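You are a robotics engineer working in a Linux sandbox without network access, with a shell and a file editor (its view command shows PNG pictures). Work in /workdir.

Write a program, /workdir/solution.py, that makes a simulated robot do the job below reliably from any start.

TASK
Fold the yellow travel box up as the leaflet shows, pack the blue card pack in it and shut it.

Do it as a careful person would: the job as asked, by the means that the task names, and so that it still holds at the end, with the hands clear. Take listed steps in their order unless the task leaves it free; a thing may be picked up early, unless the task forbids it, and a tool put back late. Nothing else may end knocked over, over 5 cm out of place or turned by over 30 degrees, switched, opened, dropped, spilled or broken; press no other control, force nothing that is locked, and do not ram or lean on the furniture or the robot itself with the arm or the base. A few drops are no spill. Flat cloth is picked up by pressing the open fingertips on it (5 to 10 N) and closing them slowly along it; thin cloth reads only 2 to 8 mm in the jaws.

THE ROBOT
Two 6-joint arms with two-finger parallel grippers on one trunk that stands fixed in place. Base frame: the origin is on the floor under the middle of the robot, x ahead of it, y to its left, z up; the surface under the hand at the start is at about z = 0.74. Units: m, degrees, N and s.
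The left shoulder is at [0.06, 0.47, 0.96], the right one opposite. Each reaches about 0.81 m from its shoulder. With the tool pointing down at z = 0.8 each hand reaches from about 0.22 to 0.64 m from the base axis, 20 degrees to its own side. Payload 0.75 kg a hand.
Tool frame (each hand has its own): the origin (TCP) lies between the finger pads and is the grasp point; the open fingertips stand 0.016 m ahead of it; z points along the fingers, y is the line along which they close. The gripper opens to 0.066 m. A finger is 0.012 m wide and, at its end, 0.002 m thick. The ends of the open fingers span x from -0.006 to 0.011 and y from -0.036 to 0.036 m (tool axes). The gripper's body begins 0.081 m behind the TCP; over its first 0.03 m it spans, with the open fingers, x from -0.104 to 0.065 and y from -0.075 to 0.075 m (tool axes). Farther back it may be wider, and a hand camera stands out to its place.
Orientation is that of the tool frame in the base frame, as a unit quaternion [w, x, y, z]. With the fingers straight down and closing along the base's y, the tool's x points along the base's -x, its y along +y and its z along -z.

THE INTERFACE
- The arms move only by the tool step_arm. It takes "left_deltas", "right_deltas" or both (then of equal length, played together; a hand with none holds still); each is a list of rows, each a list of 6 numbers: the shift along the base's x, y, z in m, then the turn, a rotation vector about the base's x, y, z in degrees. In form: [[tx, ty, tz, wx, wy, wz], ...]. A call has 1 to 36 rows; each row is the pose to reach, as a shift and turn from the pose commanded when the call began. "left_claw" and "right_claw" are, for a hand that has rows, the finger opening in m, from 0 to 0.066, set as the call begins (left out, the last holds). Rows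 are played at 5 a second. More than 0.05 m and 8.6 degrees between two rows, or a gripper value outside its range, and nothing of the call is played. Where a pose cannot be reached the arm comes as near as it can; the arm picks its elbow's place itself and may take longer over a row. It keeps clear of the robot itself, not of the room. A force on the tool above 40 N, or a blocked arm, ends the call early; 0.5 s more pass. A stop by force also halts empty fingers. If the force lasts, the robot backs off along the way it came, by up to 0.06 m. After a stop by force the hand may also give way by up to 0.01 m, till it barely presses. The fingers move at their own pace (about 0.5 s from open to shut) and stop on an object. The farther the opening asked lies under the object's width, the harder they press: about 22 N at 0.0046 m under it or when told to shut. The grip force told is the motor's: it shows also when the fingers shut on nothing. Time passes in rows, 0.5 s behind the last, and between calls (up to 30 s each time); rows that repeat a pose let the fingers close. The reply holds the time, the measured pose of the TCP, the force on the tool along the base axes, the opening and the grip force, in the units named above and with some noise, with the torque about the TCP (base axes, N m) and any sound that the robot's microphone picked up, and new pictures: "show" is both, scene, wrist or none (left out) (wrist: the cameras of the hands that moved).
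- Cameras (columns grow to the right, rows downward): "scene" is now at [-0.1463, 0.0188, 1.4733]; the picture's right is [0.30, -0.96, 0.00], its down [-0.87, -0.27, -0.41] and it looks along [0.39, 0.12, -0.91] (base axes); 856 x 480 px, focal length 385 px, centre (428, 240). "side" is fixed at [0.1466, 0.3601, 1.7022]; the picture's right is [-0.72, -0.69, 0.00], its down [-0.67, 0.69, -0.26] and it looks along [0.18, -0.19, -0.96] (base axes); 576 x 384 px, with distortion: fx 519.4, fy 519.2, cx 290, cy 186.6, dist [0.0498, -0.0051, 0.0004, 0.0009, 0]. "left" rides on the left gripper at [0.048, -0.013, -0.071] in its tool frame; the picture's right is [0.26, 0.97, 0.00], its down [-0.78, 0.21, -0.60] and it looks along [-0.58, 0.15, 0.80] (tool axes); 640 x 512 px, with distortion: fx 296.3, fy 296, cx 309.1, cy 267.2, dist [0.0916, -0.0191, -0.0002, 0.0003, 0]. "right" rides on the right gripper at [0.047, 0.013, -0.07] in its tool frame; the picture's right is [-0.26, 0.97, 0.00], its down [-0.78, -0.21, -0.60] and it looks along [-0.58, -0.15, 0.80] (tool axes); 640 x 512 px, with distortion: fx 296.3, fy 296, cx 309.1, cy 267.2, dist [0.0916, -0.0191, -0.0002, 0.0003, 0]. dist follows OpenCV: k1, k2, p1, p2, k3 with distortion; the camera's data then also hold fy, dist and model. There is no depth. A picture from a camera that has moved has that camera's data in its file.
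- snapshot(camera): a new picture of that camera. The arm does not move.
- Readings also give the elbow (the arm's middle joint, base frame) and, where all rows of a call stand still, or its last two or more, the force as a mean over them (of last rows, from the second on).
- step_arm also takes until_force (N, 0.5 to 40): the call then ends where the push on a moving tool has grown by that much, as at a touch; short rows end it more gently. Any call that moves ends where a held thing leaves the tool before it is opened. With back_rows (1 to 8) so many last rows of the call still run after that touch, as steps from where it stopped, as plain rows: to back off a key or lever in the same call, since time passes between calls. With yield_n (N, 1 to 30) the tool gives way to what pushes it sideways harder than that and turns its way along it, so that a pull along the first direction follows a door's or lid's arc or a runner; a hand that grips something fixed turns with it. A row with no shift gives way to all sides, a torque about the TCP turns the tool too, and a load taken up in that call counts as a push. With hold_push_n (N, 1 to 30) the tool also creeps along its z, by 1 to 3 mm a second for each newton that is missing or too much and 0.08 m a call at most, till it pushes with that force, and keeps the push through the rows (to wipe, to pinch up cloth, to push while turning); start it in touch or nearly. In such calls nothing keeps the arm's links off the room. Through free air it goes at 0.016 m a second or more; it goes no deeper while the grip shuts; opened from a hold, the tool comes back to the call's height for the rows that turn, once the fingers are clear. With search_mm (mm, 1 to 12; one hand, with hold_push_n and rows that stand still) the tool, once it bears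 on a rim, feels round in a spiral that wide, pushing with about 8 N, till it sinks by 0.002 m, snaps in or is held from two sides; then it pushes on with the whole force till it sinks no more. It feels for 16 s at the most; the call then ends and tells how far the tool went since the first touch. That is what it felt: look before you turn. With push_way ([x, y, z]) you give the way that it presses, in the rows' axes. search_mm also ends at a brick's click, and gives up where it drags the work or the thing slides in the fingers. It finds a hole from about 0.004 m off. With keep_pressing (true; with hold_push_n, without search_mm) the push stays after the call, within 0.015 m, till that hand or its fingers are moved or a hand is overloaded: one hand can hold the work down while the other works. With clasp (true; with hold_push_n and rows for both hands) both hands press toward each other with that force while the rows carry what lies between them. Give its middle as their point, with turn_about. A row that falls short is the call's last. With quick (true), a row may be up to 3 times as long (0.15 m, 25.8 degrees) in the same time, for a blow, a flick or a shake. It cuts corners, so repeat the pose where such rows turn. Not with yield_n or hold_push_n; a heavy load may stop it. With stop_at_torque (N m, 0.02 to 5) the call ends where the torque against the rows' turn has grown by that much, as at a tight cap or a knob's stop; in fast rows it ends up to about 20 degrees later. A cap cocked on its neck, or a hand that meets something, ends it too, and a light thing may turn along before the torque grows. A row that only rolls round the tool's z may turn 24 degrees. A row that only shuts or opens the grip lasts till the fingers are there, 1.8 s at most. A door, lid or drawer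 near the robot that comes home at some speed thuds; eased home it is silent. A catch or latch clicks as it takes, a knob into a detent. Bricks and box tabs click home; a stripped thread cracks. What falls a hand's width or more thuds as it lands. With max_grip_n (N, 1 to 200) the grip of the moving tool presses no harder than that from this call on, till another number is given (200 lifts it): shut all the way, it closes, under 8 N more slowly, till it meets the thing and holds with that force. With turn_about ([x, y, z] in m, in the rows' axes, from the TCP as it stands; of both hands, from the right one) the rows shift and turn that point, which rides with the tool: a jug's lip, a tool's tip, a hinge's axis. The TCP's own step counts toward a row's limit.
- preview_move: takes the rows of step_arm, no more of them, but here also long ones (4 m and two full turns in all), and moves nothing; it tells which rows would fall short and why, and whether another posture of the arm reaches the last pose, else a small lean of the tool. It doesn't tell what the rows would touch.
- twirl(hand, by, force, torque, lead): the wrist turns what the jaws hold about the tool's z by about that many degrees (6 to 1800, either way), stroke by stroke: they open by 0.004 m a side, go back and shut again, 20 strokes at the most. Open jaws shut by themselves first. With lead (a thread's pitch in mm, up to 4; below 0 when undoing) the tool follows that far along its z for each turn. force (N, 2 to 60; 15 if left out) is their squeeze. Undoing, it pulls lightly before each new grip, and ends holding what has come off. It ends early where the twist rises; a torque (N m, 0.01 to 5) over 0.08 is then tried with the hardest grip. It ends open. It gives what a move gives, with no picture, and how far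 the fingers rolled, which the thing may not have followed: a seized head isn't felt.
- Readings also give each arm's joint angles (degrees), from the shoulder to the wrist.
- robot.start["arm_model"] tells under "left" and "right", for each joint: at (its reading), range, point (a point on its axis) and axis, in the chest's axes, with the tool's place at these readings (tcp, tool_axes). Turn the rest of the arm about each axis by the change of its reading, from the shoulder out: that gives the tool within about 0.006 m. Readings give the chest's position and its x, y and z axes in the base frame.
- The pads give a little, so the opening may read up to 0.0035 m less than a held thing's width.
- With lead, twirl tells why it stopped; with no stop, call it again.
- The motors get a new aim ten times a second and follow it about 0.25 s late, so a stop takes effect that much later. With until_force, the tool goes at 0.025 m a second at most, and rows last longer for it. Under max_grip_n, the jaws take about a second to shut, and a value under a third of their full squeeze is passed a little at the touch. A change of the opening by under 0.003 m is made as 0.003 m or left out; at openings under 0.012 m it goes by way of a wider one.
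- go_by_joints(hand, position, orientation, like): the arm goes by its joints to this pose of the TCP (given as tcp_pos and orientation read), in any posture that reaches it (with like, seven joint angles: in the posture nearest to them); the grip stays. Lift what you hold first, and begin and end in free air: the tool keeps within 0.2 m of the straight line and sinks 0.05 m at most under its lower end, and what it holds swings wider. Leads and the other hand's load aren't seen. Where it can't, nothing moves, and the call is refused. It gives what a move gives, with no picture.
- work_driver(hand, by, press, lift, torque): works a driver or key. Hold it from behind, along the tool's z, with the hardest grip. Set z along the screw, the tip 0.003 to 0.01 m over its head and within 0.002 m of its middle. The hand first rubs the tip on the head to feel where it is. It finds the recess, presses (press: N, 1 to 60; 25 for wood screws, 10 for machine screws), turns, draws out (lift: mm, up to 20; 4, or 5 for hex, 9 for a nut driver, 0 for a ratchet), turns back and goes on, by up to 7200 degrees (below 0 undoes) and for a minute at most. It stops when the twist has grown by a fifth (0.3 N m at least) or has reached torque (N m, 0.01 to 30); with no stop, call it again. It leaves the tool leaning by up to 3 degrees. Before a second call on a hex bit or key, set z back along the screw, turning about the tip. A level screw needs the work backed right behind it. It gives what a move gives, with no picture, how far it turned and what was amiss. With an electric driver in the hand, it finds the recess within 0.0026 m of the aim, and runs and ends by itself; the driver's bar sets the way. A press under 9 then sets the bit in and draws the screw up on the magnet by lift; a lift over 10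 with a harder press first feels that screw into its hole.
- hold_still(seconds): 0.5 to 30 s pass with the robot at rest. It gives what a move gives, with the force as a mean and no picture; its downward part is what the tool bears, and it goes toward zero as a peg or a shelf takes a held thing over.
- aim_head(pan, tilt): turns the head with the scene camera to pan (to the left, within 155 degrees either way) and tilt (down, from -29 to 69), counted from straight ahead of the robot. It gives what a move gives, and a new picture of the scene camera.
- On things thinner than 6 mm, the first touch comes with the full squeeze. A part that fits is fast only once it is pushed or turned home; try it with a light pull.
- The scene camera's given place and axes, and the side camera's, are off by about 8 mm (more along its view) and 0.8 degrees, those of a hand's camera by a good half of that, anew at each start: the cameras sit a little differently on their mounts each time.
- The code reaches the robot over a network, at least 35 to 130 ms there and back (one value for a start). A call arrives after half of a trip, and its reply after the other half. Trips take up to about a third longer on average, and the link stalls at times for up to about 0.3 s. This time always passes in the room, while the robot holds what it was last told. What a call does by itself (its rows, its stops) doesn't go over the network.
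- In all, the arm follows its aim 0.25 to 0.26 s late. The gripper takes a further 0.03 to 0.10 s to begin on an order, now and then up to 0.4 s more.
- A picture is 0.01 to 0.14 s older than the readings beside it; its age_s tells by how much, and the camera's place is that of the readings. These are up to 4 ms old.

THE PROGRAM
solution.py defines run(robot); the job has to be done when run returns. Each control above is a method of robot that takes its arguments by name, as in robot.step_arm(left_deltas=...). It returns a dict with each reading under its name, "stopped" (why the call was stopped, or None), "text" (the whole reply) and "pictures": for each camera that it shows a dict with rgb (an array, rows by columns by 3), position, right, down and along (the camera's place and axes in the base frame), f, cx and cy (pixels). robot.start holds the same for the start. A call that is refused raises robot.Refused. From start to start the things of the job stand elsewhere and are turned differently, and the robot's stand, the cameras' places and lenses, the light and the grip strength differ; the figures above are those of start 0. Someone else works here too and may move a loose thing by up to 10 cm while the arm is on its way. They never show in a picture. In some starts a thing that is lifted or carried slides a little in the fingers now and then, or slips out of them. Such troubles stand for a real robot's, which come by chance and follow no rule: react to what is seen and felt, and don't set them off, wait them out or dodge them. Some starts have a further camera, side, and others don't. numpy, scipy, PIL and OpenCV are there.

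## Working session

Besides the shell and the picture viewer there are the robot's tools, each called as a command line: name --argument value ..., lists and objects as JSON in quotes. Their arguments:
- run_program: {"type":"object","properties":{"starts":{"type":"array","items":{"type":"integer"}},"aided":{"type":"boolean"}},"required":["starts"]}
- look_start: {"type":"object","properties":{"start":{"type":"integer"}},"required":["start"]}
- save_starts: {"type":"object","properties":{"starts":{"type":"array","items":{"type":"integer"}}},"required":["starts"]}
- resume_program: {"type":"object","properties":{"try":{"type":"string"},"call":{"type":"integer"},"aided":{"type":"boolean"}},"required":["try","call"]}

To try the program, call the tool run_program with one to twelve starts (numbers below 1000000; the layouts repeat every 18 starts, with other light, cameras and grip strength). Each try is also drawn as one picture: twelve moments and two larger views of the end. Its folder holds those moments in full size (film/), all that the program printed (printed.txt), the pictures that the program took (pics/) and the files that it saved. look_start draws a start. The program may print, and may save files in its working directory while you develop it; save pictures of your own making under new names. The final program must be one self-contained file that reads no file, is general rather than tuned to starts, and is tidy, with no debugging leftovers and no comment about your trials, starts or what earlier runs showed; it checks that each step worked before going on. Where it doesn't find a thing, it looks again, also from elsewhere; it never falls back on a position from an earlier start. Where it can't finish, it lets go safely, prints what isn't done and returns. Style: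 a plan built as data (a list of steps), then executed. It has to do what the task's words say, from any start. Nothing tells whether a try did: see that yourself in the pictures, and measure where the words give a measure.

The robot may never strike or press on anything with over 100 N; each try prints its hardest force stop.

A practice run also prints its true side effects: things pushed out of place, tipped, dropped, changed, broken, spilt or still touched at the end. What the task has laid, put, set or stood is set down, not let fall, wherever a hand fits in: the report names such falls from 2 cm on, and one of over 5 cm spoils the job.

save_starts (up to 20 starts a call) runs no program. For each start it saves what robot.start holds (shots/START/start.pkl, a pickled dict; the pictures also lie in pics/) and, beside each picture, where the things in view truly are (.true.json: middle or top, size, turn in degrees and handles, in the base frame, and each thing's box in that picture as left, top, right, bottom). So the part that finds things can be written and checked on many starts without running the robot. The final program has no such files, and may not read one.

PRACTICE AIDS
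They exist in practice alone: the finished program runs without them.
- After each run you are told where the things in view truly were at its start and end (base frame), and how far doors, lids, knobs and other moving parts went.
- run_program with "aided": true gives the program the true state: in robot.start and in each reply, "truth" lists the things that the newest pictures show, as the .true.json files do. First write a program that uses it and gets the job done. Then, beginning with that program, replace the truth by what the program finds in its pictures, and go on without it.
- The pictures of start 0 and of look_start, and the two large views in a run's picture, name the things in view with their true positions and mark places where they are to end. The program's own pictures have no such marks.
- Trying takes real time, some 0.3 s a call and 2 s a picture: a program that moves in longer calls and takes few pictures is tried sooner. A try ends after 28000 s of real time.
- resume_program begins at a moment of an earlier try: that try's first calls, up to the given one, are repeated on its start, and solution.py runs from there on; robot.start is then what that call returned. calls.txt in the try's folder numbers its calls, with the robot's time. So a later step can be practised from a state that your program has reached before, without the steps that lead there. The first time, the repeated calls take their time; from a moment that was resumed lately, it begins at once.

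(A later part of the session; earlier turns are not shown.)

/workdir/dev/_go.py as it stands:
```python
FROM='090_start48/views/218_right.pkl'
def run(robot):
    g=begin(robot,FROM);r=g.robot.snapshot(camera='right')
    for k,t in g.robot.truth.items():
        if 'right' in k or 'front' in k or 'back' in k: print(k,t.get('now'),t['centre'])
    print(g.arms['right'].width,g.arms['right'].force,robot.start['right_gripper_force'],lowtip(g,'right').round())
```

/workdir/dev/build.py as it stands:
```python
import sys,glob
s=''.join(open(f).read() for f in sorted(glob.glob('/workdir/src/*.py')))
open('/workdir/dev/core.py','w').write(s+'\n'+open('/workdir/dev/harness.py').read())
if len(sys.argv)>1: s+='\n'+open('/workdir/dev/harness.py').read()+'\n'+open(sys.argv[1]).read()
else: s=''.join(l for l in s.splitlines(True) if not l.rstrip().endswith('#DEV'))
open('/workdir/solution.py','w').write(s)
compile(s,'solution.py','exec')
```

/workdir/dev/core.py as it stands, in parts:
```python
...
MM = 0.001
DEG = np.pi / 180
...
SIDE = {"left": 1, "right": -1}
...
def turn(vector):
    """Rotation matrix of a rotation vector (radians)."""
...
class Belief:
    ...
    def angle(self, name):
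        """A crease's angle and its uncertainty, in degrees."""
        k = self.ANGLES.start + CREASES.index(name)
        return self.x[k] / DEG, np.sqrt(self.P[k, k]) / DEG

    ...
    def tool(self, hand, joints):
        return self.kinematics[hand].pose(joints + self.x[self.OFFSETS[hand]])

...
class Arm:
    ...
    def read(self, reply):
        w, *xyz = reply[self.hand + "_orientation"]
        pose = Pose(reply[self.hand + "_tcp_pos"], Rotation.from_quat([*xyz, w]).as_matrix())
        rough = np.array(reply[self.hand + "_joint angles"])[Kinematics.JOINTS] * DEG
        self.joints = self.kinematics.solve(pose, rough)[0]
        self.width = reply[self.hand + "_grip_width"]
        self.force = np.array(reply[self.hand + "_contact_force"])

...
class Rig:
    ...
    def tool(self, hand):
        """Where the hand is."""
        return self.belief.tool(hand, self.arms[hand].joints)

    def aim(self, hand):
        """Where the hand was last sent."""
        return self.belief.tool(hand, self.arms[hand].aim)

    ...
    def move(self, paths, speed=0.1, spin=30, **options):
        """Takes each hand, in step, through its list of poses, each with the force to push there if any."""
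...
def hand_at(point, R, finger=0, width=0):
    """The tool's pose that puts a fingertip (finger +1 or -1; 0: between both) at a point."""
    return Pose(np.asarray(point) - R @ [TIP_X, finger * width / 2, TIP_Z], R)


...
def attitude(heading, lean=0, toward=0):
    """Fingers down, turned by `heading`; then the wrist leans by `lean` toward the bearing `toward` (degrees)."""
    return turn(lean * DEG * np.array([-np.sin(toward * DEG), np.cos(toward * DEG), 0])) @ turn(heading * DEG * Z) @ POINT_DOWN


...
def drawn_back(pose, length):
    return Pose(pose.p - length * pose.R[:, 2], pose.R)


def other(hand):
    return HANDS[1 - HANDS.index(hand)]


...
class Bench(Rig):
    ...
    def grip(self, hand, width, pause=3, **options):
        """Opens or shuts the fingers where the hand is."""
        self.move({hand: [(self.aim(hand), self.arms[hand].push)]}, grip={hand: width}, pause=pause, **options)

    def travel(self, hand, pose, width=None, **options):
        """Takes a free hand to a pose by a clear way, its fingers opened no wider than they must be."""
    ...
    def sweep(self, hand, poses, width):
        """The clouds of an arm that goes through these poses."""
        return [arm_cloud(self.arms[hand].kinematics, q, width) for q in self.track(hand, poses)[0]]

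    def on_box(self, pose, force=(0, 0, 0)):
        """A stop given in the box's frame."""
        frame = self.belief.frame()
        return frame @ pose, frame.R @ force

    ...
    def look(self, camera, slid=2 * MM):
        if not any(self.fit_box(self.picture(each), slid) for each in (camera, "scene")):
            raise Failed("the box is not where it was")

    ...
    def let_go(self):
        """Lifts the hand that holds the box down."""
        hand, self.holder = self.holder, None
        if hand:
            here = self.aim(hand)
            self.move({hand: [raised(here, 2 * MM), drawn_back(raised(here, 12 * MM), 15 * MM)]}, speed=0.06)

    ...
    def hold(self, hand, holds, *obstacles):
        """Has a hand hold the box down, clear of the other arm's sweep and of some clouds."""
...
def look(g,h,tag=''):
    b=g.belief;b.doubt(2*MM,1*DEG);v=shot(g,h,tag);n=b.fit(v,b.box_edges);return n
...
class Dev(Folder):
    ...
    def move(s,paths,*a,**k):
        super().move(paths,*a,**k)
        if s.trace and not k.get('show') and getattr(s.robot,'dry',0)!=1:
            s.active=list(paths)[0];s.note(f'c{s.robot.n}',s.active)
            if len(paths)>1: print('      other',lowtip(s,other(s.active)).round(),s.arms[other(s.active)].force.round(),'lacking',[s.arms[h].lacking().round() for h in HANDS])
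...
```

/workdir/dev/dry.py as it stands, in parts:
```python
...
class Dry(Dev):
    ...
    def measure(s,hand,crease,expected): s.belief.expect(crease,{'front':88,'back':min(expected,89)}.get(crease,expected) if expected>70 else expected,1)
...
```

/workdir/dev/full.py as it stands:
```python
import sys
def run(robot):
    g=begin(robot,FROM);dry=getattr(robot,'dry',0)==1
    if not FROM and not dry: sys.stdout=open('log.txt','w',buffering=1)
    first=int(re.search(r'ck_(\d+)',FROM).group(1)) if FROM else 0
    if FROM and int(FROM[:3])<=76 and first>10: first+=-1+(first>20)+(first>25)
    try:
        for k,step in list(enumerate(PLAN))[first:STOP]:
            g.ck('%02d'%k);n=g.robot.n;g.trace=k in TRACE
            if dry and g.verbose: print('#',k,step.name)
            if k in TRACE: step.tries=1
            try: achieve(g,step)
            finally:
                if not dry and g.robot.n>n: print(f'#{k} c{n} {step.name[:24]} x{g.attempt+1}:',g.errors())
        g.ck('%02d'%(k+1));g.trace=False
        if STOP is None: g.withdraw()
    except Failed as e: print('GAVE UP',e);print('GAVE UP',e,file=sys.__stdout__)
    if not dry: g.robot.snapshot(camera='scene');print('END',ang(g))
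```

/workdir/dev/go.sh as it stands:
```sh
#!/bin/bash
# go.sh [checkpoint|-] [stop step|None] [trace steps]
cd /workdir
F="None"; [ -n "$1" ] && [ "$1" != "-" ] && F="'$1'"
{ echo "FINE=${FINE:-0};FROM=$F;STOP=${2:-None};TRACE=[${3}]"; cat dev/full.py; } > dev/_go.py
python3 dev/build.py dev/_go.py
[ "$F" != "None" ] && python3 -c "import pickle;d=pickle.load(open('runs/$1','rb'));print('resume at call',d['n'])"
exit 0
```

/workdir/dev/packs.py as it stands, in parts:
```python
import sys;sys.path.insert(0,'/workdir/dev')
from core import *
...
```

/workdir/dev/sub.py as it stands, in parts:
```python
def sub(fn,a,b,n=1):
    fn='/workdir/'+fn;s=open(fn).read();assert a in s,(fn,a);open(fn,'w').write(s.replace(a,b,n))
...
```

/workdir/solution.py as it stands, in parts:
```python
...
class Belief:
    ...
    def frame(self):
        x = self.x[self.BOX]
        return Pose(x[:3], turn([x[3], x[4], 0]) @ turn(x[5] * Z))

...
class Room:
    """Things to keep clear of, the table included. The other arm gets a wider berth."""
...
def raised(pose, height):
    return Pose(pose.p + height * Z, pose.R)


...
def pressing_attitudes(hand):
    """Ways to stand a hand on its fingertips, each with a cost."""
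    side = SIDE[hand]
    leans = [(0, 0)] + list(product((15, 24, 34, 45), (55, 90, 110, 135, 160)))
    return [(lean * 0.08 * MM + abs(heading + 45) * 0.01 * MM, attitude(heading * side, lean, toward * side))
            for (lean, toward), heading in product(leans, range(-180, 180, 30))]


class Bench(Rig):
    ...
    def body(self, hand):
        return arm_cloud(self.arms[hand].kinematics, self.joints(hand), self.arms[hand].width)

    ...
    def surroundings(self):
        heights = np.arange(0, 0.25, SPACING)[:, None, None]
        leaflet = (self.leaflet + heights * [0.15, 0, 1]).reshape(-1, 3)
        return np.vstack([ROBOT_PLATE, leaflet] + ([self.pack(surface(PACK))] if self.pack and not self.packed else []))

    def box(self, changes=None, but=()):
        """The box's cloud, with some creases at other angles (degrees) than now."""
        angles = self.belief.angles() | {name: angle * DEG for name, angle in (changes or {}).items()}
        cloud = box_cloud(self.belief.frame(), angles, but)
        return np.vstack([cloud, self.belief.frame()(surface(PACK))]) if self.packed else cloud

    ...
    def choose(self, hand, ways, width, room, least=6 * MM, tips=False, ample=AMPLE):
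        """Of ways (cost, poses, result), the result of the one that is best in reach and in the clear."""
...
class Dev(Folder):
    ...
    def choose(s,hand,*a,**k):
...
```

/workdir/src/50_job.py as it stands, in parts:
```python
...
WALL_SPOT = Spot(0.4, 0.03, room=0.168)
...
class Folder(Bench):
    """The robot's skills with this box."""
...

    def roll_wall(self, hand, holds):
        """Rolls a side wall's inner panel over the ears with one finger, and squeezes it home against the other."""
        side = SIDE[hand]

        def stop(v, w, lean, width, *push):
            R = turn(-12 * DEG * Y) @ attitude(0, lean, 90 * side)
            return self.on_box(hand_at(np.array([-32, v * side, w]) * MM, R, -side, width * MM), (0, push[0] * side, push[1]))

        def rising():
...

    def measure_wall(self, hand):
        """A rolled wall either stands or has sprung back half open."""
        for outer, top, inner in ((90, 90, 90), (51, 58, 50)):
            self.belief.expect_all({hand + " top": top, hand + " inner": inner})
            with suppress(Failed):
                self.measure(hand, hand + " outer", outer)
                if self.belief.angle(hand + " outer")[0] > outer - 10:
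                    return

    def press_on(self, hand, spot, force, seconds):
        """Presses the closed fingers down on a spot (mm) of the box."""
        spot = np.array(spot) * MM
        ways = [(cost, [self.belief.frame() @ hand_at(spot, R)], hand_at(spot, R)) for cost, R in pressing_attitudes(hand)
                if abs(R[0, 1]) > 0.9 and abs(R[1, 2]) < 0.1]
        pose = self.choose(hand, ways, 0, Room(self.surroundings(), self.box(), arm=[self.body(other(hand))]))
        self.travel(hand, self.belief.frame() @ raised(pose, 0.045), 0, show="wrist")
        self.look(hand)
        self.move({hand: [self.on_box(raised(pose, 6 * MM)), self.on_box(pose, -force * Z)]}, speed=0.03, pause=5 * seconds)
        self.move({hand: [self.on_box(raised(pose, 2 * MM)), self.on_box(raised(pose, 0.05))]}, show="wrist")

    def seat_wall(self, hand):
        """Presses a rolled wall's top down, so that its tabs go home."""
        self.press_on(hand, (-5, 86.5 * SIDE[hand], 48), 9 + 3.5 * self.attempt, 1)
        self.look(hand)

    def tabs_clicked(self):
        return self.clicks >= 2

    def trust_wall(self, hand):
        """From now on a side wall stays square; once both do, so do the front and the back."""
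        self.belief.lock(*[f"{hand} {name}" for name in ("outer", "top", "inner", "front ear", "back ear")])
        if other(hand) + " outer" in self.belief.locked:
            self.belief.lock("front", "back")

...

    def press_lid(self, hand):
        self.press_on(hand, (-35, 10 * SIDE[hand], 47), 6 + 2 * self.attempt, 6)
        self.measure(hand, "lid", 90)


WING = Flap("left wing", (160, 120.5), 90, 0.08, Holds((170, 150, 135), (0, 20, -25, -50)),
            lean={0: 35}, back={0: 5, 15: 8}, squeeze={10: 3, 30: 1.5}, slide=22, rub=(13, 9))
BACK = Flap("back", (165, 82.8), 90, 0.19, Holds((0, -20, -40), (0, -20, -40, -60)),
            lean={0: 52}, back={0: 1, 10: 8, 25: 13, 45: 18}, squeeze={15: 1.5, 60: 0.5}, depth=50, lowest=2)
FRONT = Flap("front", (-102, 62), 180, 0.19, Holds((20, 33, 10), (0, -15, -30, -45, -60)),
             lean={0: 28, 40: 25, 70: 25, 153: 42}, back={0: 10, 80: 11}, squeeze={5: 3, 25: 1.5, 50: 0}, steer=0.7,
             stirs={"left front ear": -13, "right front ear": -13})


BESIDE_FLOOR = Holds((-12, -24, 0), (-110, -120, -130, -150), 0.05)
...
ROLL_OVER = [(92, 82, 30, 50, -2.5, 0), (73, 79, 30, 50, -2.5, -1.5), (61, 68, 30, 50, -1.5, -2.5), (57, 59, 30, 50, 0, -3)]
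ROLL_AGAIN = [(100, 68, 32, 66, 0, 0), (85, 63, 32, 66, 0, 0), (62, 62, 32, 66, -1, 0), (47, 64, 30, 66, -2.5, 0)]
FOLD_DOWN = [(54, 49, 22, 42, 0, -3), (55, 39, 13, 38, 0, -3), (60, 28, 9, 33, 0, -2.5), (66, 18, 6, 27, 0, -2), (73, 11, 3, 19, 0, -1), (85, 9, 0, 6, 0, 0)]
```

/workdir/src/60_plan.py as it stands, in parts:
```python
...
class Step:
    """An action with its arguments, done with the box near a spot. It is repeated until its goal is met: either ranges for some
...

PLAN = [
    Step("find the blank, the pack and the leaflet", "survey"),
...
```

```bash
cd /workdir; sed -n 120,220p dev/harness.py; cat dev/t1.py; cat dev/x.sh; grep -n "" runs/090_start48/log.txt | sed -n 30,60p | cut -c1-220
```

```text
        print(f"   c{s.robot.n} {crease}: exp {expected:.0f} got {a:.0f} true {t['now'] if t else -99:.0f} (calls {s.robot.n-n} {s.lead[0]} lead {s.lead[2]:.0f})"+(' WRONG' if t and abs(a-t['now'])>7 else ''))
    def fit_box(s,view,*a):
        r=super().fit_box(view,*a)
        if not r or s.seen[1]<.55: print(f'   c{s.robot.n} fit {view.camera} {s.seen[0]} {s.seen[1]:.2f}','' if r else 'LOST')
        return r
    def locate_pack(s,cam):
        r=super().locate_pack(cam);t=s.robot.truth.get('blue card pack')
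        if t and (not r or np.linalg.norm(s.pack.p[:2]-t['centre'][:2])>.02): print(f'   c{s.robot.n} pack',cam,r,(s.pack.p[:2]*1e3).round(),t['centre'])
        return r
    def errors(s):
        T=s.robot.truth;b=T.get('yellow travel box');out=''
        if b: out='box %.0f %.0f %.0f'%(b['centre'][0]*1e3,b['centre'][1]*1e3,b['yaw']+90)+(' TILT %s'%b['tilt'] if b['tilt'] else '')
        for n in CREASES:
            t=T.get(TRUE.get(n,n));a=s.belief.angle(n)[0]
            if t and (abs(t['now'])>2 or abs(a)>3) and not(abs(t['now']-89.5)<2 and abs(a-90)<4): out+=' %s=%.0f'%(''.join(w[0] for w in n.split()) if ' ' in n else n,t['now'])+('(%.0f!)'%a if abs(a-t['now'])>4 else '')
        return out
    def view(s,camera,reply=None):
        reply=reply or s.robot.snapshot(camera=camera);v=super().view(camera,reply)
        if getattr(s.robot,'dry',0)!=1:
            os.makedirs('views',exist_ok=True);pickle.dump(dict(camera=camera,picture=reply['pictures'][camera],state=pack_state(s),truth=s.robot.truth),open(f'views/{s.robot.n:03d}_{camera}.pkl','wb'))
        return v
    def ck(s,name):
        if getattr(s.robot,'dry',0)==1: return
        pickle.dump(pack_state(s),open(f'ck_{name}.pkl','wb'));
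    def choose(s,hand,*a,**k):
        r=super().choose(hand,*a,**k)
        if s.verbose:
            t=''
            if isinstance(r,Pose):
                z=-r.R[:,2];t='tip %s lean %.0f to %.0f cube %.0f'%((r([TIP_X,0,TIP_Z])*1e3).round(),np.arccos(min(1,z[2]))/DEG,np.arctan2(z[1],z[0])/DEG,np.arctan2(r.R[1,0],r.R[0,0])/DEG)
            if isinstance(r,tuple) and isinstance(r[0],np.ndarray):
                z=-r[1][:,2];t='lean %.0f to %.0f cube %.0f %s'%(np.arccos(min(1,z[2]))/DEG,np.arctan2(z[1],z[0])/DEG,np.arctan2(r[1][1,0],r[1][0,0])/DEG,r[0])
            elif isinstance(r,tuple) and isinstance(r[0],Pose) and isinstance(r[1],list): t='along %s x %s'%(r[0].R[:,2],r[0].R[:,0])
            elif isinstance(r,tuple) and isinstance(r[0],Pose):
                r0=r[0];z=-r0.R[:,2];t='tip %s lean %.0f to %.0f cube %.0f %s'%((r0([TIP_X,0,TIP_Z])*1e3).round(),np.arccos(min(1,z[2]))/DEG,np.arctan2(z[1],z[0])/DEG,np.arctan2(r0.R[1,0],r0.R[0,0])/DEG,'stays'*r[1])
            elif isinstance(r,tuple) and isinstance(r[0],tuple): t=r[0]
            elif isinstance(r,tuple): t=[x for x in r if isinstance(x,(int,float))]
            print('  chose',hand,'clear %.0f cost %.1f ease %.0f'%(s.chosen[0]*1e3,s.chosen[1]*1e3,s.chosen[2]),t)
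        return r
    def truths(s):
        "true angles into the belief"
        for n in CREASES:
            t=s.robot.truth.get(TRUE.get(n,n))
            if t: s.belief.expect(n,t['now'],1.5)
    def note(s,tag,cam=None):
        if getattr(s.robot,'dry',0)==1: return
        h=cam if cam in HANDS else other(s.holder) if s.holder else s.active;v=s.view(cam or h);a=s.arms[h];f=s.belief.frame().R.T@a.force
        T=s.robot.truth;now={n:round(t['now']) for n,t in T.items() if 'now' in t};old=TRACED.copy();TRACED.update(now);b=T.get('yellow travel box')
        print(f'[{len(SHOTS)}] {tag} {h[0]}: tip',lowtip(s,h).round(),'f',f.round(),'w%.0f'%(a.width*1e3),('| hold %s %s'%(lowtip(s,s.holder).round(),(s.belief.frame().R.T@s.arms[s.holder].force).round()) if s.holder and s.holder!=h else ''),'box %.0f %.0f %.0f t%s'%(b['centre'][0]*1e3,b['centre'][1]*1e3,b['yaw']+90,b['tilt']) if b else '',' '.join('%s=%d'%(''.join(w[0] for w in n.split()) if ' ' in n else n,v) for n,v in sorted(now.items()) if old.get(n,0)!=v))
        im=(255*(v.rgb/255.)**.7).astype(np.uint8)
        if v.camera=='scene':
            c=v.project(v.stated,s.belief.frame()([0.02,0,.06])).astype(int);x0=np.clip(c[0]-100,0,im.shape[1]-200);y0=np.clip(c[1]-80,0,im.shape[0]-160);im=cv2.resize(im[y0:y0+160,x0:x0+200],(400,320),interpolation=cv2.INTER_CUBIC)
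        else: im=cv2.resize(im[::-1,::-1],(400,320),interpolation=cv2.INTER_AREA)
        im=im.copy();cv2.putText(im,f'{len(SHOTS)} {tag}',(5,16),0,.55,(255,255,255),1);SHOTS.append(im);sheet(SHOTS,'sheet.png',4)
TRUE={'tuck':'tuck flap'}
def begin(robot,path=None):
    if getattr(robot,'dry',0)==1:
        if path and os.environ.get('CK'): unpack_state(robot.rig,load_state(path))
        return robot.rig
    if path is None:
        g=Dev(Count(robot));g.robot.g=g;g.reply=robot.start;return g
    d=load_state(path);c=Count(robot,d['n']);c.start=d['start'];g=Dev(c);c.g=g;unpack_state(g,d);g.reply={};return g
def load_view(fn):
    d=pickle.load(open(fn,'rb'))
    class R: start=d['state']['start'];n=0;truth=d['truth'];dry=1
    g=Dev(R);unpack_state(g,d['state']);return g,g.view(d['camera'],{'pictures':{d['camera']:d['picture']}})
def tipzoom(fn,finger=1,half=30,scale=6):
    g,v=load_view(fn);h=v.camera;b=g.belief;cam=b.camera(v)[0];T=g.tool(h);w=g.arms[h].width
    c=v.project(cam,T([TIP_X,finger*w/2,TIP_Z]));a=(255*(v.rgb/255.)**.55).astype(np.uint8)
    im=cv2.resize(cv2.getRectSubPix(a,(2*half,2*half),(float(c[0]),float(c[1])))[::-1,::-1],None,fx=scale,fy=scale,interpolation=cv2.INTER_CUBIC).copy()
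    cv2.putText(im,os.path.basename(fn)[:3],(5,16),0,.55,(255,255,255),1);return im


def true_angle(g,n):
    if getattr(g.robot,'dry',0)==1: return g.belief.angle(n)[0]
    t=g.robot.truth.get(TRUE.get(n,n));return t['now'] if t else g.belief.angle(n)[0]
def until(g,n,least,f,tries=4):
    for k in range(tries):
        f()
        a=true_angle(g,n)
        if a>=least: return
        if getattr(g.robot,'dry',0)!=1: g.truths()
    raise Failed(n+' not up')
def sync(g):
    if getattr(g.robot,'dry',0)==1: return
    g.robot.snapshot(camera='scene');g.truths();print('   truth:',ang(g))
def load_state(path):
    d=pickle.load(open('/workdir/runs/'+path,'rb'));return d.get('state',d)
def run(robot):
    g=begin(robot,FROM);r=g.robot.snapshot(camera='right')
    for k,t in g.robot.truth.items():
        if 'right' in k or 'front' in k or 'back' in k: print(k,t.get('now'),t['centre'])
    print(g.arms['right'].width,g.arms['right'].force,robot.start['right_gripper_force'],lowtip(g,'right').round())
#!/bin/bash
# x.sh devfile 'python header'
cd /workdir; { echo "$2"; cat $1; } > dev/_go.py; python3 dev/build.py dev/_go.py
30:#17 c171 raise the right outer wa x1: box 407 43 -1 back=87 lid=-8 lfe=94 rfe=93 ro=33
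31:   c218 right outer: exp 90 got 88 true 90 (calls 0 right lead 13)
32:#18 c192 fold the right inner wal x1: box 405 38 -2 front=86 back=86 lid=-8 lfe=94 lw=16 rt=74(89!) ri=104(89!)
33:Going on, though the robot could not quite click the right wall's tabs home.
34:#19 c218 click the right wall's t x3: box 406 39 -2 front=86 back=86 lfe=94 lw=16 rt=74(90!) ri=104(87!)
35:   c242 lid: exp -25 got -26 true -24 (calls 0 right lead 108)
36:#22 c228 lean the lid back x1: box 406 39 -2 front=86 back=86 lid=-24 lfe=94 ro=51(90!) rt=54(90!) ri=61(90!)
37:   c262 left outer: exp 36 got 35 true 33 (calls 0 left lead 112)
38:#23 c242 raise the left outer wal x1: box 407 36 -3 front=86 back=85 lfe=94 lo=33 lw=16 ro=51(90!) rt=54(90!) ri=61(90!)
39:   c283 heard click, click
40:#24 c262 fold the left inner wall x1: box 405 32 -2 front=87 back=86 lid=-22 li=92 rbe=82(90!) ro=41(90!) rt=56(90!) ri=61(90!)
41:   c294 fit right 16 0.38 
42:   c297 pack right False [403.  36.] [0.405, 0.038, 0.754]
43:#27 c286 put the pack in the box x1: box 407 41 -4 front=87 back=86 lid=-22 li=92 rbe=83(90!) ro=44(90!) rt=56(90!) ri=61(90!)
44:   c302 fit right 81 0.54 
45:   c305 fit right 73 0.42 LOST
46:#28 c297 draw the box nearer x1: box 362 32 0 lid=-22 li=92 lw=16 rbe=85(90!) ro=44(90!) rt=57(90!) ri=61(90!)
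47:   c312 fit right 142 0.53 
48:   c319 tuck: exp 48 got 46 true 47 (calls 0 right lead 20)
49:#29 c306 crease the tuck flap x1: box 362 32 0 front=87 lid=-24 tuck=47 li=92 lw=16 rbe=85(90!)
50:   c332 right wing: exp 45 got 46 true 45 (calls 0 right lead 22)
51:#30 c319 bend the right wing in x1: box 361 32 -1 front=87 lid=-24 tuck=47 li=92 lw=16 rbe=86(90!) rw=45
52:   c336 fit right 10 0.27 LOST
53:   c348 left wing: exp 45 got 47 true 44 (calls 0 left lead 14)
54:#31 c332 bend the left wing in x1: box 360 32 -1 lid=-24 lw=44 rbe=86(90!) ro=44(90!) rt=56(90!) ri=61(90!) rw=45
55:   c362 left wing: exp 86 got 80 true 86 (calls 1 scene lead 10)
56:#32 c348 crease the left wing x1: box 358 29 -1 lid=-23 lw=86(80!) rbe=86(90!) ro=44(90!) ri=61(90!)
57:   c380 right wing: exp 86 got 94 true 90 (calls 3 right lead 13)
58:#33 c362 crease the right wing x1: box 358 29 0 lid=-22 tuck=47 lw=86(80!) rbe=86 rw=90(94!)
59:   c391 lid: exp 28 got 14 true 12 (calls 0 right lead 119)
60:   c400 lid: exp 28 got 25 true 22 (calls 0 right lead 59)
```

```bash
cd /workdir; cat src/20_box.py | sed -n 1,75p
```

```text
# ---------------------------------------------------------------- the box
# Its frame: origin in the middle of the floor, u toward the lid, v to the left, w up. Outlines are in mm.

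CARD = 1.6 * MM


@dataclass
class Panel:
    parent: str
    pivot: np.ndarray
    axis: np.ndarray
    outline: np.ndarray

    def middle(self):
        return np.array([*self.outline.mean(0), 0])


def make_panels():
    def mirrored(half):
        return half + [(u, -v) for u, v in half[::-1]]

    def panel(parent, pivot, axis, outline):
        return Panel(parent, np.array([*pivot, 0]) * MM, axis, np.array(outline, float) * MM)

    ear = [(57.5, 88.4), (57.5, 135.5), (61, 139), (86.5, 139), (100, 114), (101.5, 88.4)]
    inner = [(53.3, 142.6), (50.6, 188), (41, 188), (39.5, 190), (20.5, 190), (19, 188)]
    panels = {
        "floor": panel(None, (0, 0), Z, mirrored([(-56, 90.6), (56, 90.6)])),
        "front": panel("floor", (-56, 0), Y, mirrored(
            [(-92, 1.5), (-93.5, 5.5), (-97.5, 9.5), (-103, 11), (-103, 88.4), (-56, 88.4)])),
        "back": panel("floor", (56, 0), -Y, mirrored([(56, 88.4), (103, 88.4), (103, 82.8)])),
        "lid": panel("back", (103, 0), -Y, mirrored([(103, 82.8), (212.7, 82.8), (212.7, 77)])),
        "tuck": panel("lid", (212.7, 0), -Y, mirrored([(212.7, 77), (235, 77), (245, 74), (252, 67), (254.7, 57)])),
    }
    for hand, sign in SIDE.items():
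        for name, parent, hinge, outline in [
            ("front ear", "front", 88.4, [(-u, v) for u, v in ear]),
            ("back ear", "back", 88.4, ear),
            ("outer", "floor", 90.6, [(-55.8, 90.6), (-55.8, 137.8), (55.8, 137.8), (55.8, 90.6)]),
            ("top", hand + " outer", 137.8, [(-53.5, 137.8), (-53.5, 142.6), (53.5, 142.6), (53.5, 137.8)]),
            ("inner", hand + " top", 142.6, inner + [(-u, v) for u, v in inner[::-1]]),
            ("wing", "lid", 82.8, [(104.5, 82.8), (107, 92), (115.5, 102), (130, 112.5), (155, 120.5),
                                   (196.5, 120.5), (209.5, 82.8)]),
        ]:
            panels[f"{hand} {name}"] = panel(parent, (0, sign * hinge), sign * X, [(u, sign * v) for u, v in outline])
    return panels


PANELS = make_panels()
NAMES = list(PANELS)
CREASES = NAMES[1:]
SLOTS = [np.array([(a * 18, b * 83), (a * 42, b * 83), (a * 42, b * 87), (a * 18, b * 87)]) * MM
         for a in (1, -1) for b in (1, -1)]


def carried_by(name):
    """The creases that move a panel."""
    return [] if name == "floor" else [name] + carried_by(PANELS[name].parent)


@lru_cache
def moved_by(crease):
    """The panels that a crease moves."""
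    return [name for name in CREASES if crease in carried_by(name)]


def fold(frame, angles):
    """Each panel's pose, for the box's frame and its creases' angles."""
    poses = {"floor": frame}
    for name in CREASES:
        panel = PANELS[name]
        poses[name] = poses[panel.parent] @ about(panel.pivot, panel.axis * angles.get(name, 0))
    return poses
```

```bash
cd /workdir; cat > /tmp/e.py <<'EOF'
import sys
sys.path.insert(0,'/workdir/dev')
from sub import *
fn='/workdir/src/50_job.py'
s=open(fn).read()
a=s.index('    def roll_wall(self, hand, holds):');b=s.index('    def measure_wall(self, hand):')
s=s[:a]+'''    def astride(self, hand, u, v, w, lean, width, *push):
        """A stop with the fingers on either side of a side wall, given by the inner fingertip's place (mm)."""
        side = SIDE[hand]
        R = turn(-12 * DEG * Y) @ attitude(0, lean, 90 * side)
        return self.on_box(hand_at(np.array([u, v * side, w]) * MM, R, -side, width * MM), (0, push[0] * side, push[1]))

    def roll_wall(self, hand, holds):
        """Rolls a side wall's inner panel over the ears with one finger, and squeezes it home against the other."""
        def stop(*row):
            return self.astride(hand, -32, *row)

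        def rising():
            if self.belief.angle(hand + " top")[0] > 30:
                return ROLL_AGAIN
            first = np.clip(self.belief.angle(hand + " outer")[0] - 6, 16, 65)
            rows = [(90.6 + 97.4 * np.cos(a), 97.4 * np.sin(a) - 17, 30, 50, -1.2 * np.sin(a), 1.2 * np.cos(a))
                    for a in np.linspace(first, 80, 6) * DEG]
            return [(rows[0][0] + 14, *rows[0][1:4], 0, 0)] + rows + ROLL_OVER

        poses = [stop(*row)[0] for row in rising() + FOLD_DOWN]
        opening = rising()[0][3] * MM
        self.hold(other(hand), holds, self.sweep(hand, poses, opening))
        self.travel(hand, drawn_back(poses[0], 0.06), opening, show="wrist")
        self.look(hand)
        self.move({hand: [stop(*rising()[0])]})
        self.move({hand: [stop(*row) for row in rising()]}, speed=0.04)
        for before, row in zip(ROLL_OVER[-1:] + FOLD_DOWN, FOLD_DOWN):
            self.move({hand: [stop(*row)]}, speed=0.03, spin=15, grip={hand: before[3] * MM}, pause=1)
        self.clicks = 0
        self.squeeze_home(hand, -32)

    def seat_wall(self, hand):
        """Takes a rolled wall between the fingers once more, at another place each time."""
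        def stop(w):
            return self.astride(hand, u, 70, w, 0, 36, 0, 0)[0]

        u = (0, 24, -24, 0)[self.attempt]
        self.travel(hand, stop(75), 0.036, show="wrist")
        self.look(hand)
        self.move({hand: [stop(9)]}, speed=0.05)
        self.squeeze_home(hand, u)

    def squeeze_home(self, hand, u):
        """Squeezes a wall's panels together and pushes them down, harder and harder until the tabs have clicked."""
        self.grip(hand, 0, 7, max_grip_n=8)
        self.let_go()
        for squeeze in (200, 8):
            self.grip(hand, 0, 6, max_grip_n=squeeze)
        for push in (8, 12, 16, 20):
            if not self.tabs_clicked():
                self.move({hand: [self.astride(hand, u, 85, 9, 0, 6, 0, -push)]}, speed=0.02, pause=2)
        self.move({hand: [(self.tool(hand), -2 * Z)]}, speed=0.02)
        self.move({hand: [self.aim(hand)]}, grip={hand: 0.03}, pause=3, max_grip_n=200)
        self.move({hand: [drawn_back(self.aim(hand), 0.075)]}, show="wrist")
        if self.tabs_clicked():
            self.trust_wall(hand)
        else:
            self.measure_wall(hand)

'''+s[b:]
a=s.index('    def seat_wall(self, hand):\n        """Presses a rolled');b=s.index('    def tabs_clicked')
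s=s[:a]+s[b:]
open(fn,'w').write(s)
EOF
cp -r src src_v5; python3 /tmp/e.py; dev/go.sh 090_start48/ck_19.pkl 20 19
```

```text
resume at call 218
```

resume_program --try "090_start48" --call 218 --aided true

```text
start 48: the program ran to its end; ended at 732 s after 24 calls; force stops 0; side effects: none; picture: runs/095_start48/film.png
truly, at the start (base frame, m): yellow travel box middle [0.367, 0.253, 0.741], turned -84.0 degrees; blue card pack middle [0.419, -0.06, 0.752], turned -89.0 degrees; yellow travel box inside top [0.371, 0.254, 0.742], turned -84.0 degrees; yellow travel box left back ear middle [0.434, 0.373, 0.741], turned to 0.0 degrees (shut 90.0, open 0.0); yellow travel box left wall top middle [0.354, 0.393, 0.741], turned to 0.0 degrees (shut 90.0, open 0.0); yellow travel box left inner wall middle [0.351, 0.418, 0.741], turned to 0.0 degrees (shut 90.0, open 0.0); yellow travel box left outer wall middle [0.356, 0.367, 0.741], turned to -0.0 degrees (shut 90.0, open 0.0); yellow travel box left lid wing middle [0.518, 0.368, 0.741], turned to 0.0 degrees (shut 90.0, open 0.0); yellow travel box right inner wall middle [0.383, 0.088, 0.741], turned to 0.0 degrees (shut 90.0, open 0.0); yellow travel box right front ear middle [0.3, 0.134, 0.741], turned to -0.0 degrees (shut 90.0, open 0.0); yellow travel box right wall top middle [0.381, 0.113, 0.741], turned to 0.0 degrees (shut 90.0, open 0.0); yellow travel box back wall middle [0.447, 0.261, 0.741], turned to -0.0 degrees (shut 90.0, open 0.0); yellow travel box right outer wall middle [0.378, 0.139, 0.741], turned to 0.0 degrees (shut 90.0, open 0.0); yellow travel box left front ear middle [0.279, 0.358, 0.741], turned to -0.0 degrees (shut 90.0, open 0.0); yellow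 travel box lid middle [0.524, 0.268, 0.741], turned to -0.0 degrees (shut 90.0, open 0.0); yellow travel box front wall middle [0.289, 0.246, 0.741], turned to 0.0 degrees (shut 90.0, open 0.0)
truly, at the end (base frame, m): yellow travel box middle [0.413, 0.033, 0.741], turned -93.0 degrees; blue card pack middle [0.428, -0.285, 0.752], turned -89.0 degrees; yellow travel box inside top [0.416, 0.033, 0.742], turned -93.0 degrees; yellow travel box right wall top middle [0.408, -0.056, 0.788], turned to 88.4 degrees (shut 90.0, open 0.0); yellow travel box front wall middle [0.355, 0.036, 0.764], turned to 86.8 degrees (shut 90.0, open 0.0); yellow travel box right front ear middle [0.375, -0.054, 0.764], turned to 89.5 degrees (shut 90.0, open 0.0); yellow travel box right inner wall middle [0.408, -0.053, 0.765], turned to 92.1 degrees (shut 90.0, open 0.0); yellow travel box right outer wall middle [0.408, -0.058, 0.765], turned to 89.4 degrees (shut 90.0, open 0.0); yellow travel box left back ear middle [0.45, 0.12, 0.764], turned to 90.2 degrees (shut 90.0, open 0.0); yellow travel box left outer wall middle [0.419, 0.147, 0.741], turned to 0.1 degrees (shut 90.0, open 0.0); yellow travel box right lid wing middle [0.478, -0.07, 0.844], turned to 0.1 degrees (shut 90.0, open 0.0); yellow travel box left wall top middle [0.42, 0.173, 0.741], turned to -0.1 degrees (shut 90.0, open 0.0); yellow travel box back wall middle [0.47, 0.03, 0.765], turned to 86.5 degrees (shut 90.0, open 0.0); yellow travel box left lid wing middle [0.484, 0.129, 0.845], turned to 15.6 degrees (shut 90.0, open 0.0); yellow travel box left inner wall middle [0.421, 0.199, 0.741], turned to 0.1 degrees (shut 90.0, open 0.0); yellow travel box lid middle [0.483, 0.029, 0.842], turned to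 -8.8 degrees (shut 90.0, open 0.0)
truly, parts that move: yellow travel box left back ear turns from 90 (shut) to 0 (open) degrees: 0 at the start, 0 to 90.3 on the way, 90.2 at the end; yellow travel box left wall top turns from 90 (shut) to 0 (open) degrees: 0 at the start, -0.1 to 0 on the way, -0.1 at the end; yellow travel box left inner wall turns from 90 (shut) to 0 (open) degrees: 0 at the start, 0 to 0.1 on the way, 0.1 at the end; yellow travel box left outer wall turns from 90 (shut) to 0 (open) degrees: -0 at the start, -0 to 0.2 on the way, 0.1 at the end; yellow travel box left lid wing turns from 90 (shut) to 0 (open) degrees: 0 at the start, 0 to 15.6 on the way, 15.6 at the end; yellow travel box right inner wall turns from 90 (shut) to 0 (open) degrees: 0 at the start, 0 to 106.4 on the way, 92.1 at the end; yellow travel box right front ear turns from 90 (shut) to 0 (open) degrees: -0 at the start, -0 to 89.5 on the way, 89.5 at the end; yellow travel box right wall top turns from 90 (shut) to 0 (open) degrees: 0 at the start, 0 to 88.4 on the way, 88.4 at the end
[0] c221 r: tip [ -5. -90.   9.] f [-0. -1.  2.] w36  box 406 38 -2 t2 back=86 front=86 lbe=90 lw=16 lid=-8 rfe=90 ri=104 ro=90 rt=74
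[1] c223 r: tip [ -5. -92.   7.] f [-1. -3.  2.] w6  box 411 35 -2 t0 ri=106
[2] c225 r: tip [ -4. -91.   7.] f [-0.  0.  4.] w6  box 411 36 -2 t0 
[3] c227 r: tip [ -4. -91.   6.] f [-0.  2.  3.] w6  box 411 36 -2 t0 
[4] c229 r: tip [ -5. -92.   6.] f [1. 1. 8.] w6  box 411 35 -2 t0 ri=105 rt=76
[5] c231 r: tip [ -6. -92.   6.] f [2. 1. 7.] w6  box 410 35 -2 t0 ri=100 rt=81
[6] c233 r: tip [ -6. -92.   5.] f [ 3.  2. 10.] w6  box 410 35 -2 t0 back=85 ri=94 rt=87
   c235 heard click, click
[7] c235 r: tip [ -7. -93.   1.] f [ 2.  1. 14.] w6  box 410 33 -3 t0 lid=-9 ri=92 rt=88
[8] c237 r: tip [ -7. -94.   2.] f [-0.  1. -1.] w6  box 411 33 -3 t0 back=86
[9] c239 r: tip [ -6. -93.   3.] f [-0.  1. -2.] w30  box 412 33 -3 t0 front=87 ro=89
#19 c218 click the right wall's t x1: box 413 33 -3 front=87 back=86 lid=-9 lw=16 ri=92
END box [0.413, 0.033, 0.741] -3 t0 back=86 front=87 lbe=90 lw=16 lid=-9 rfe=90 ri=92 ro=89 rt=88
```

```bash
cd /workdir; cat > /tmp/e.py <<'EOF'
import sys
sys.path.insert(0,'/workdir/dev')
from sub import *
fn='/workdir/src/50_job.py'
sub(fn,'for push in (8, 12, 16, 20):','for push in (8, 12, 16, 20, 24):')
s=open(fn).read()
a=s.index('    def press_on(self');b=s.index('    def tabs_clicked')
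s=s[:a]+s[b:]
a=s.index('    def press_lid(self');b=s.index('WING = Flap')
s=s[:a]+'''    def press_lid(self, hand):
        """Presses the closed fingers down on the lid near its front edge."""
        spot = np.array([-35, 10 * SIDE[hand], 47]) * MM
        ways = [(cost, [self.belief.frame() @ hand_at(spot, R)], hand_at(spot, R)) for cost, R in pressing_attitudes(hand)
                if abs(R[0, 1]) > 0.9 and abs(R[1, 2]) < 0.1]
        pose = self.choose(hand, ways, 0, Room(self.surroundings(), self.box(), arm=[self.body(other(hand))]))
        self.travel(hand, self.belief.frame() @ raised(pose, 0.045), 0, show="wrist")
        self.look(hand)
        self.move({hand: [self.on_box(raised(pose, 6 * MM)), self.on_box(pose, -(6 + 2 * self.attempt) * Z)]}, speed=0.03, pause=30)
        self.move({hand: [self.on_box(raised(pose, 2 * MM)), self.on_box(raised(pose, 0.05))]}, show="wrist")
        self.measure(hand, "lid", 90)


'''+s[b:]
open(fn,'w').write(s)
fn='/workdir/src/60_plan.py'
s=open(fn).read()
a=s.index('    return [\n        *uprights');b=s.index('PLAN = [')
s=s[:a]+'''    roll = Step(f"fold the {hand} inner wall over the ears", "roll_wall", (hand, flap.holds),
                {hand + " outer": (82, 98), hand + " top": (70, 110)}, needs=uprights)
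    return [
        *uprights,
        Step(f"raise the {hand} outer wall", "scoop", (hand, flap, 70), {hand + " outer": (22, 100)}, WALL_SPOT, 6),
        roll,
        Step(f"click the {hand} wall's tabs home", "seat_wall", (hand,), Folder.tabs_clicked, optional=True, needs=(roll,)),
    ]


'''+s[b:]
open(fn,'w').write(s)
sub('/workdir/dev/full.py',"    try:\n        for k,step","    if FROM and int(FROM[:3])<=95: first-=(first>20)+(first>26)\n    try:\n        for k,step")
EOF
python3 /tmp/e.py; dev/go.sh - None; timeout 560 python3 -u dev/dry.py dev/_go.py 0 2 | tail -8; python3 dev/build.py; grep -n "DEV\|truth" solution.py | head
```

```text
   WARN call 223 hands 11
   WARN call 352 hands 12
   calls 394 robot time 1082 cpu 131
== layout 2
   WARN call 189 hands 11
   WARN call 199 hands 11
   WARN call 336 hands 12
   calls 378 robot time 1025 cpu 131Traceback (most recent call last):
  File "/tmp/e.py", line 5, in <module>
    sub(fn,'for push in (8, 12, 16, 20):','for push in (8, 12, 16, 20, 24):')
    ~~~^^^^^^^^^^^^^^^^^^^^^^^^^^^^^^^^^^^^^^^^^^^^^^^^^^^^^^^^^^^^^^^^^^^^^^
  File "/workdir/dev/sub.py", line 2, in sub
    fn='/workdir/'+fn;s=open(fn).read();assert a in s,(fn,a);open(fn,'w').write(s.replace(a,b,n))
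                        ~~~~^^^^
FileNotFoundError: [Errno 2] No such file or directory: '/workdir//workdir/src/50_job.py'
```

```bash
cd /workdir; sed -i "s#sub(fn,'for push#sub('src/50_job.py','for push#; s#sub('/workdir/dev/full.py'#sub('dev/full.py'#" /tmp/e.py; python3 /tmp/e.py && dev/go.sh - None && timeout 560 python3 -u dev/dry.py dev/_go.py 0 | tail -4; python3 dev/build.py; grep -n "DEV\|truth" solution.py | head; python3 -m pyflakes solution.py 2>&1 | head
```

```text
   WARN call 214 hands 11
   WARN call 225 hands 11
   WARN call 356 hands 10
   calls 398 robot time 1090 cpu 119
python3.13: No module named pyflakes
```

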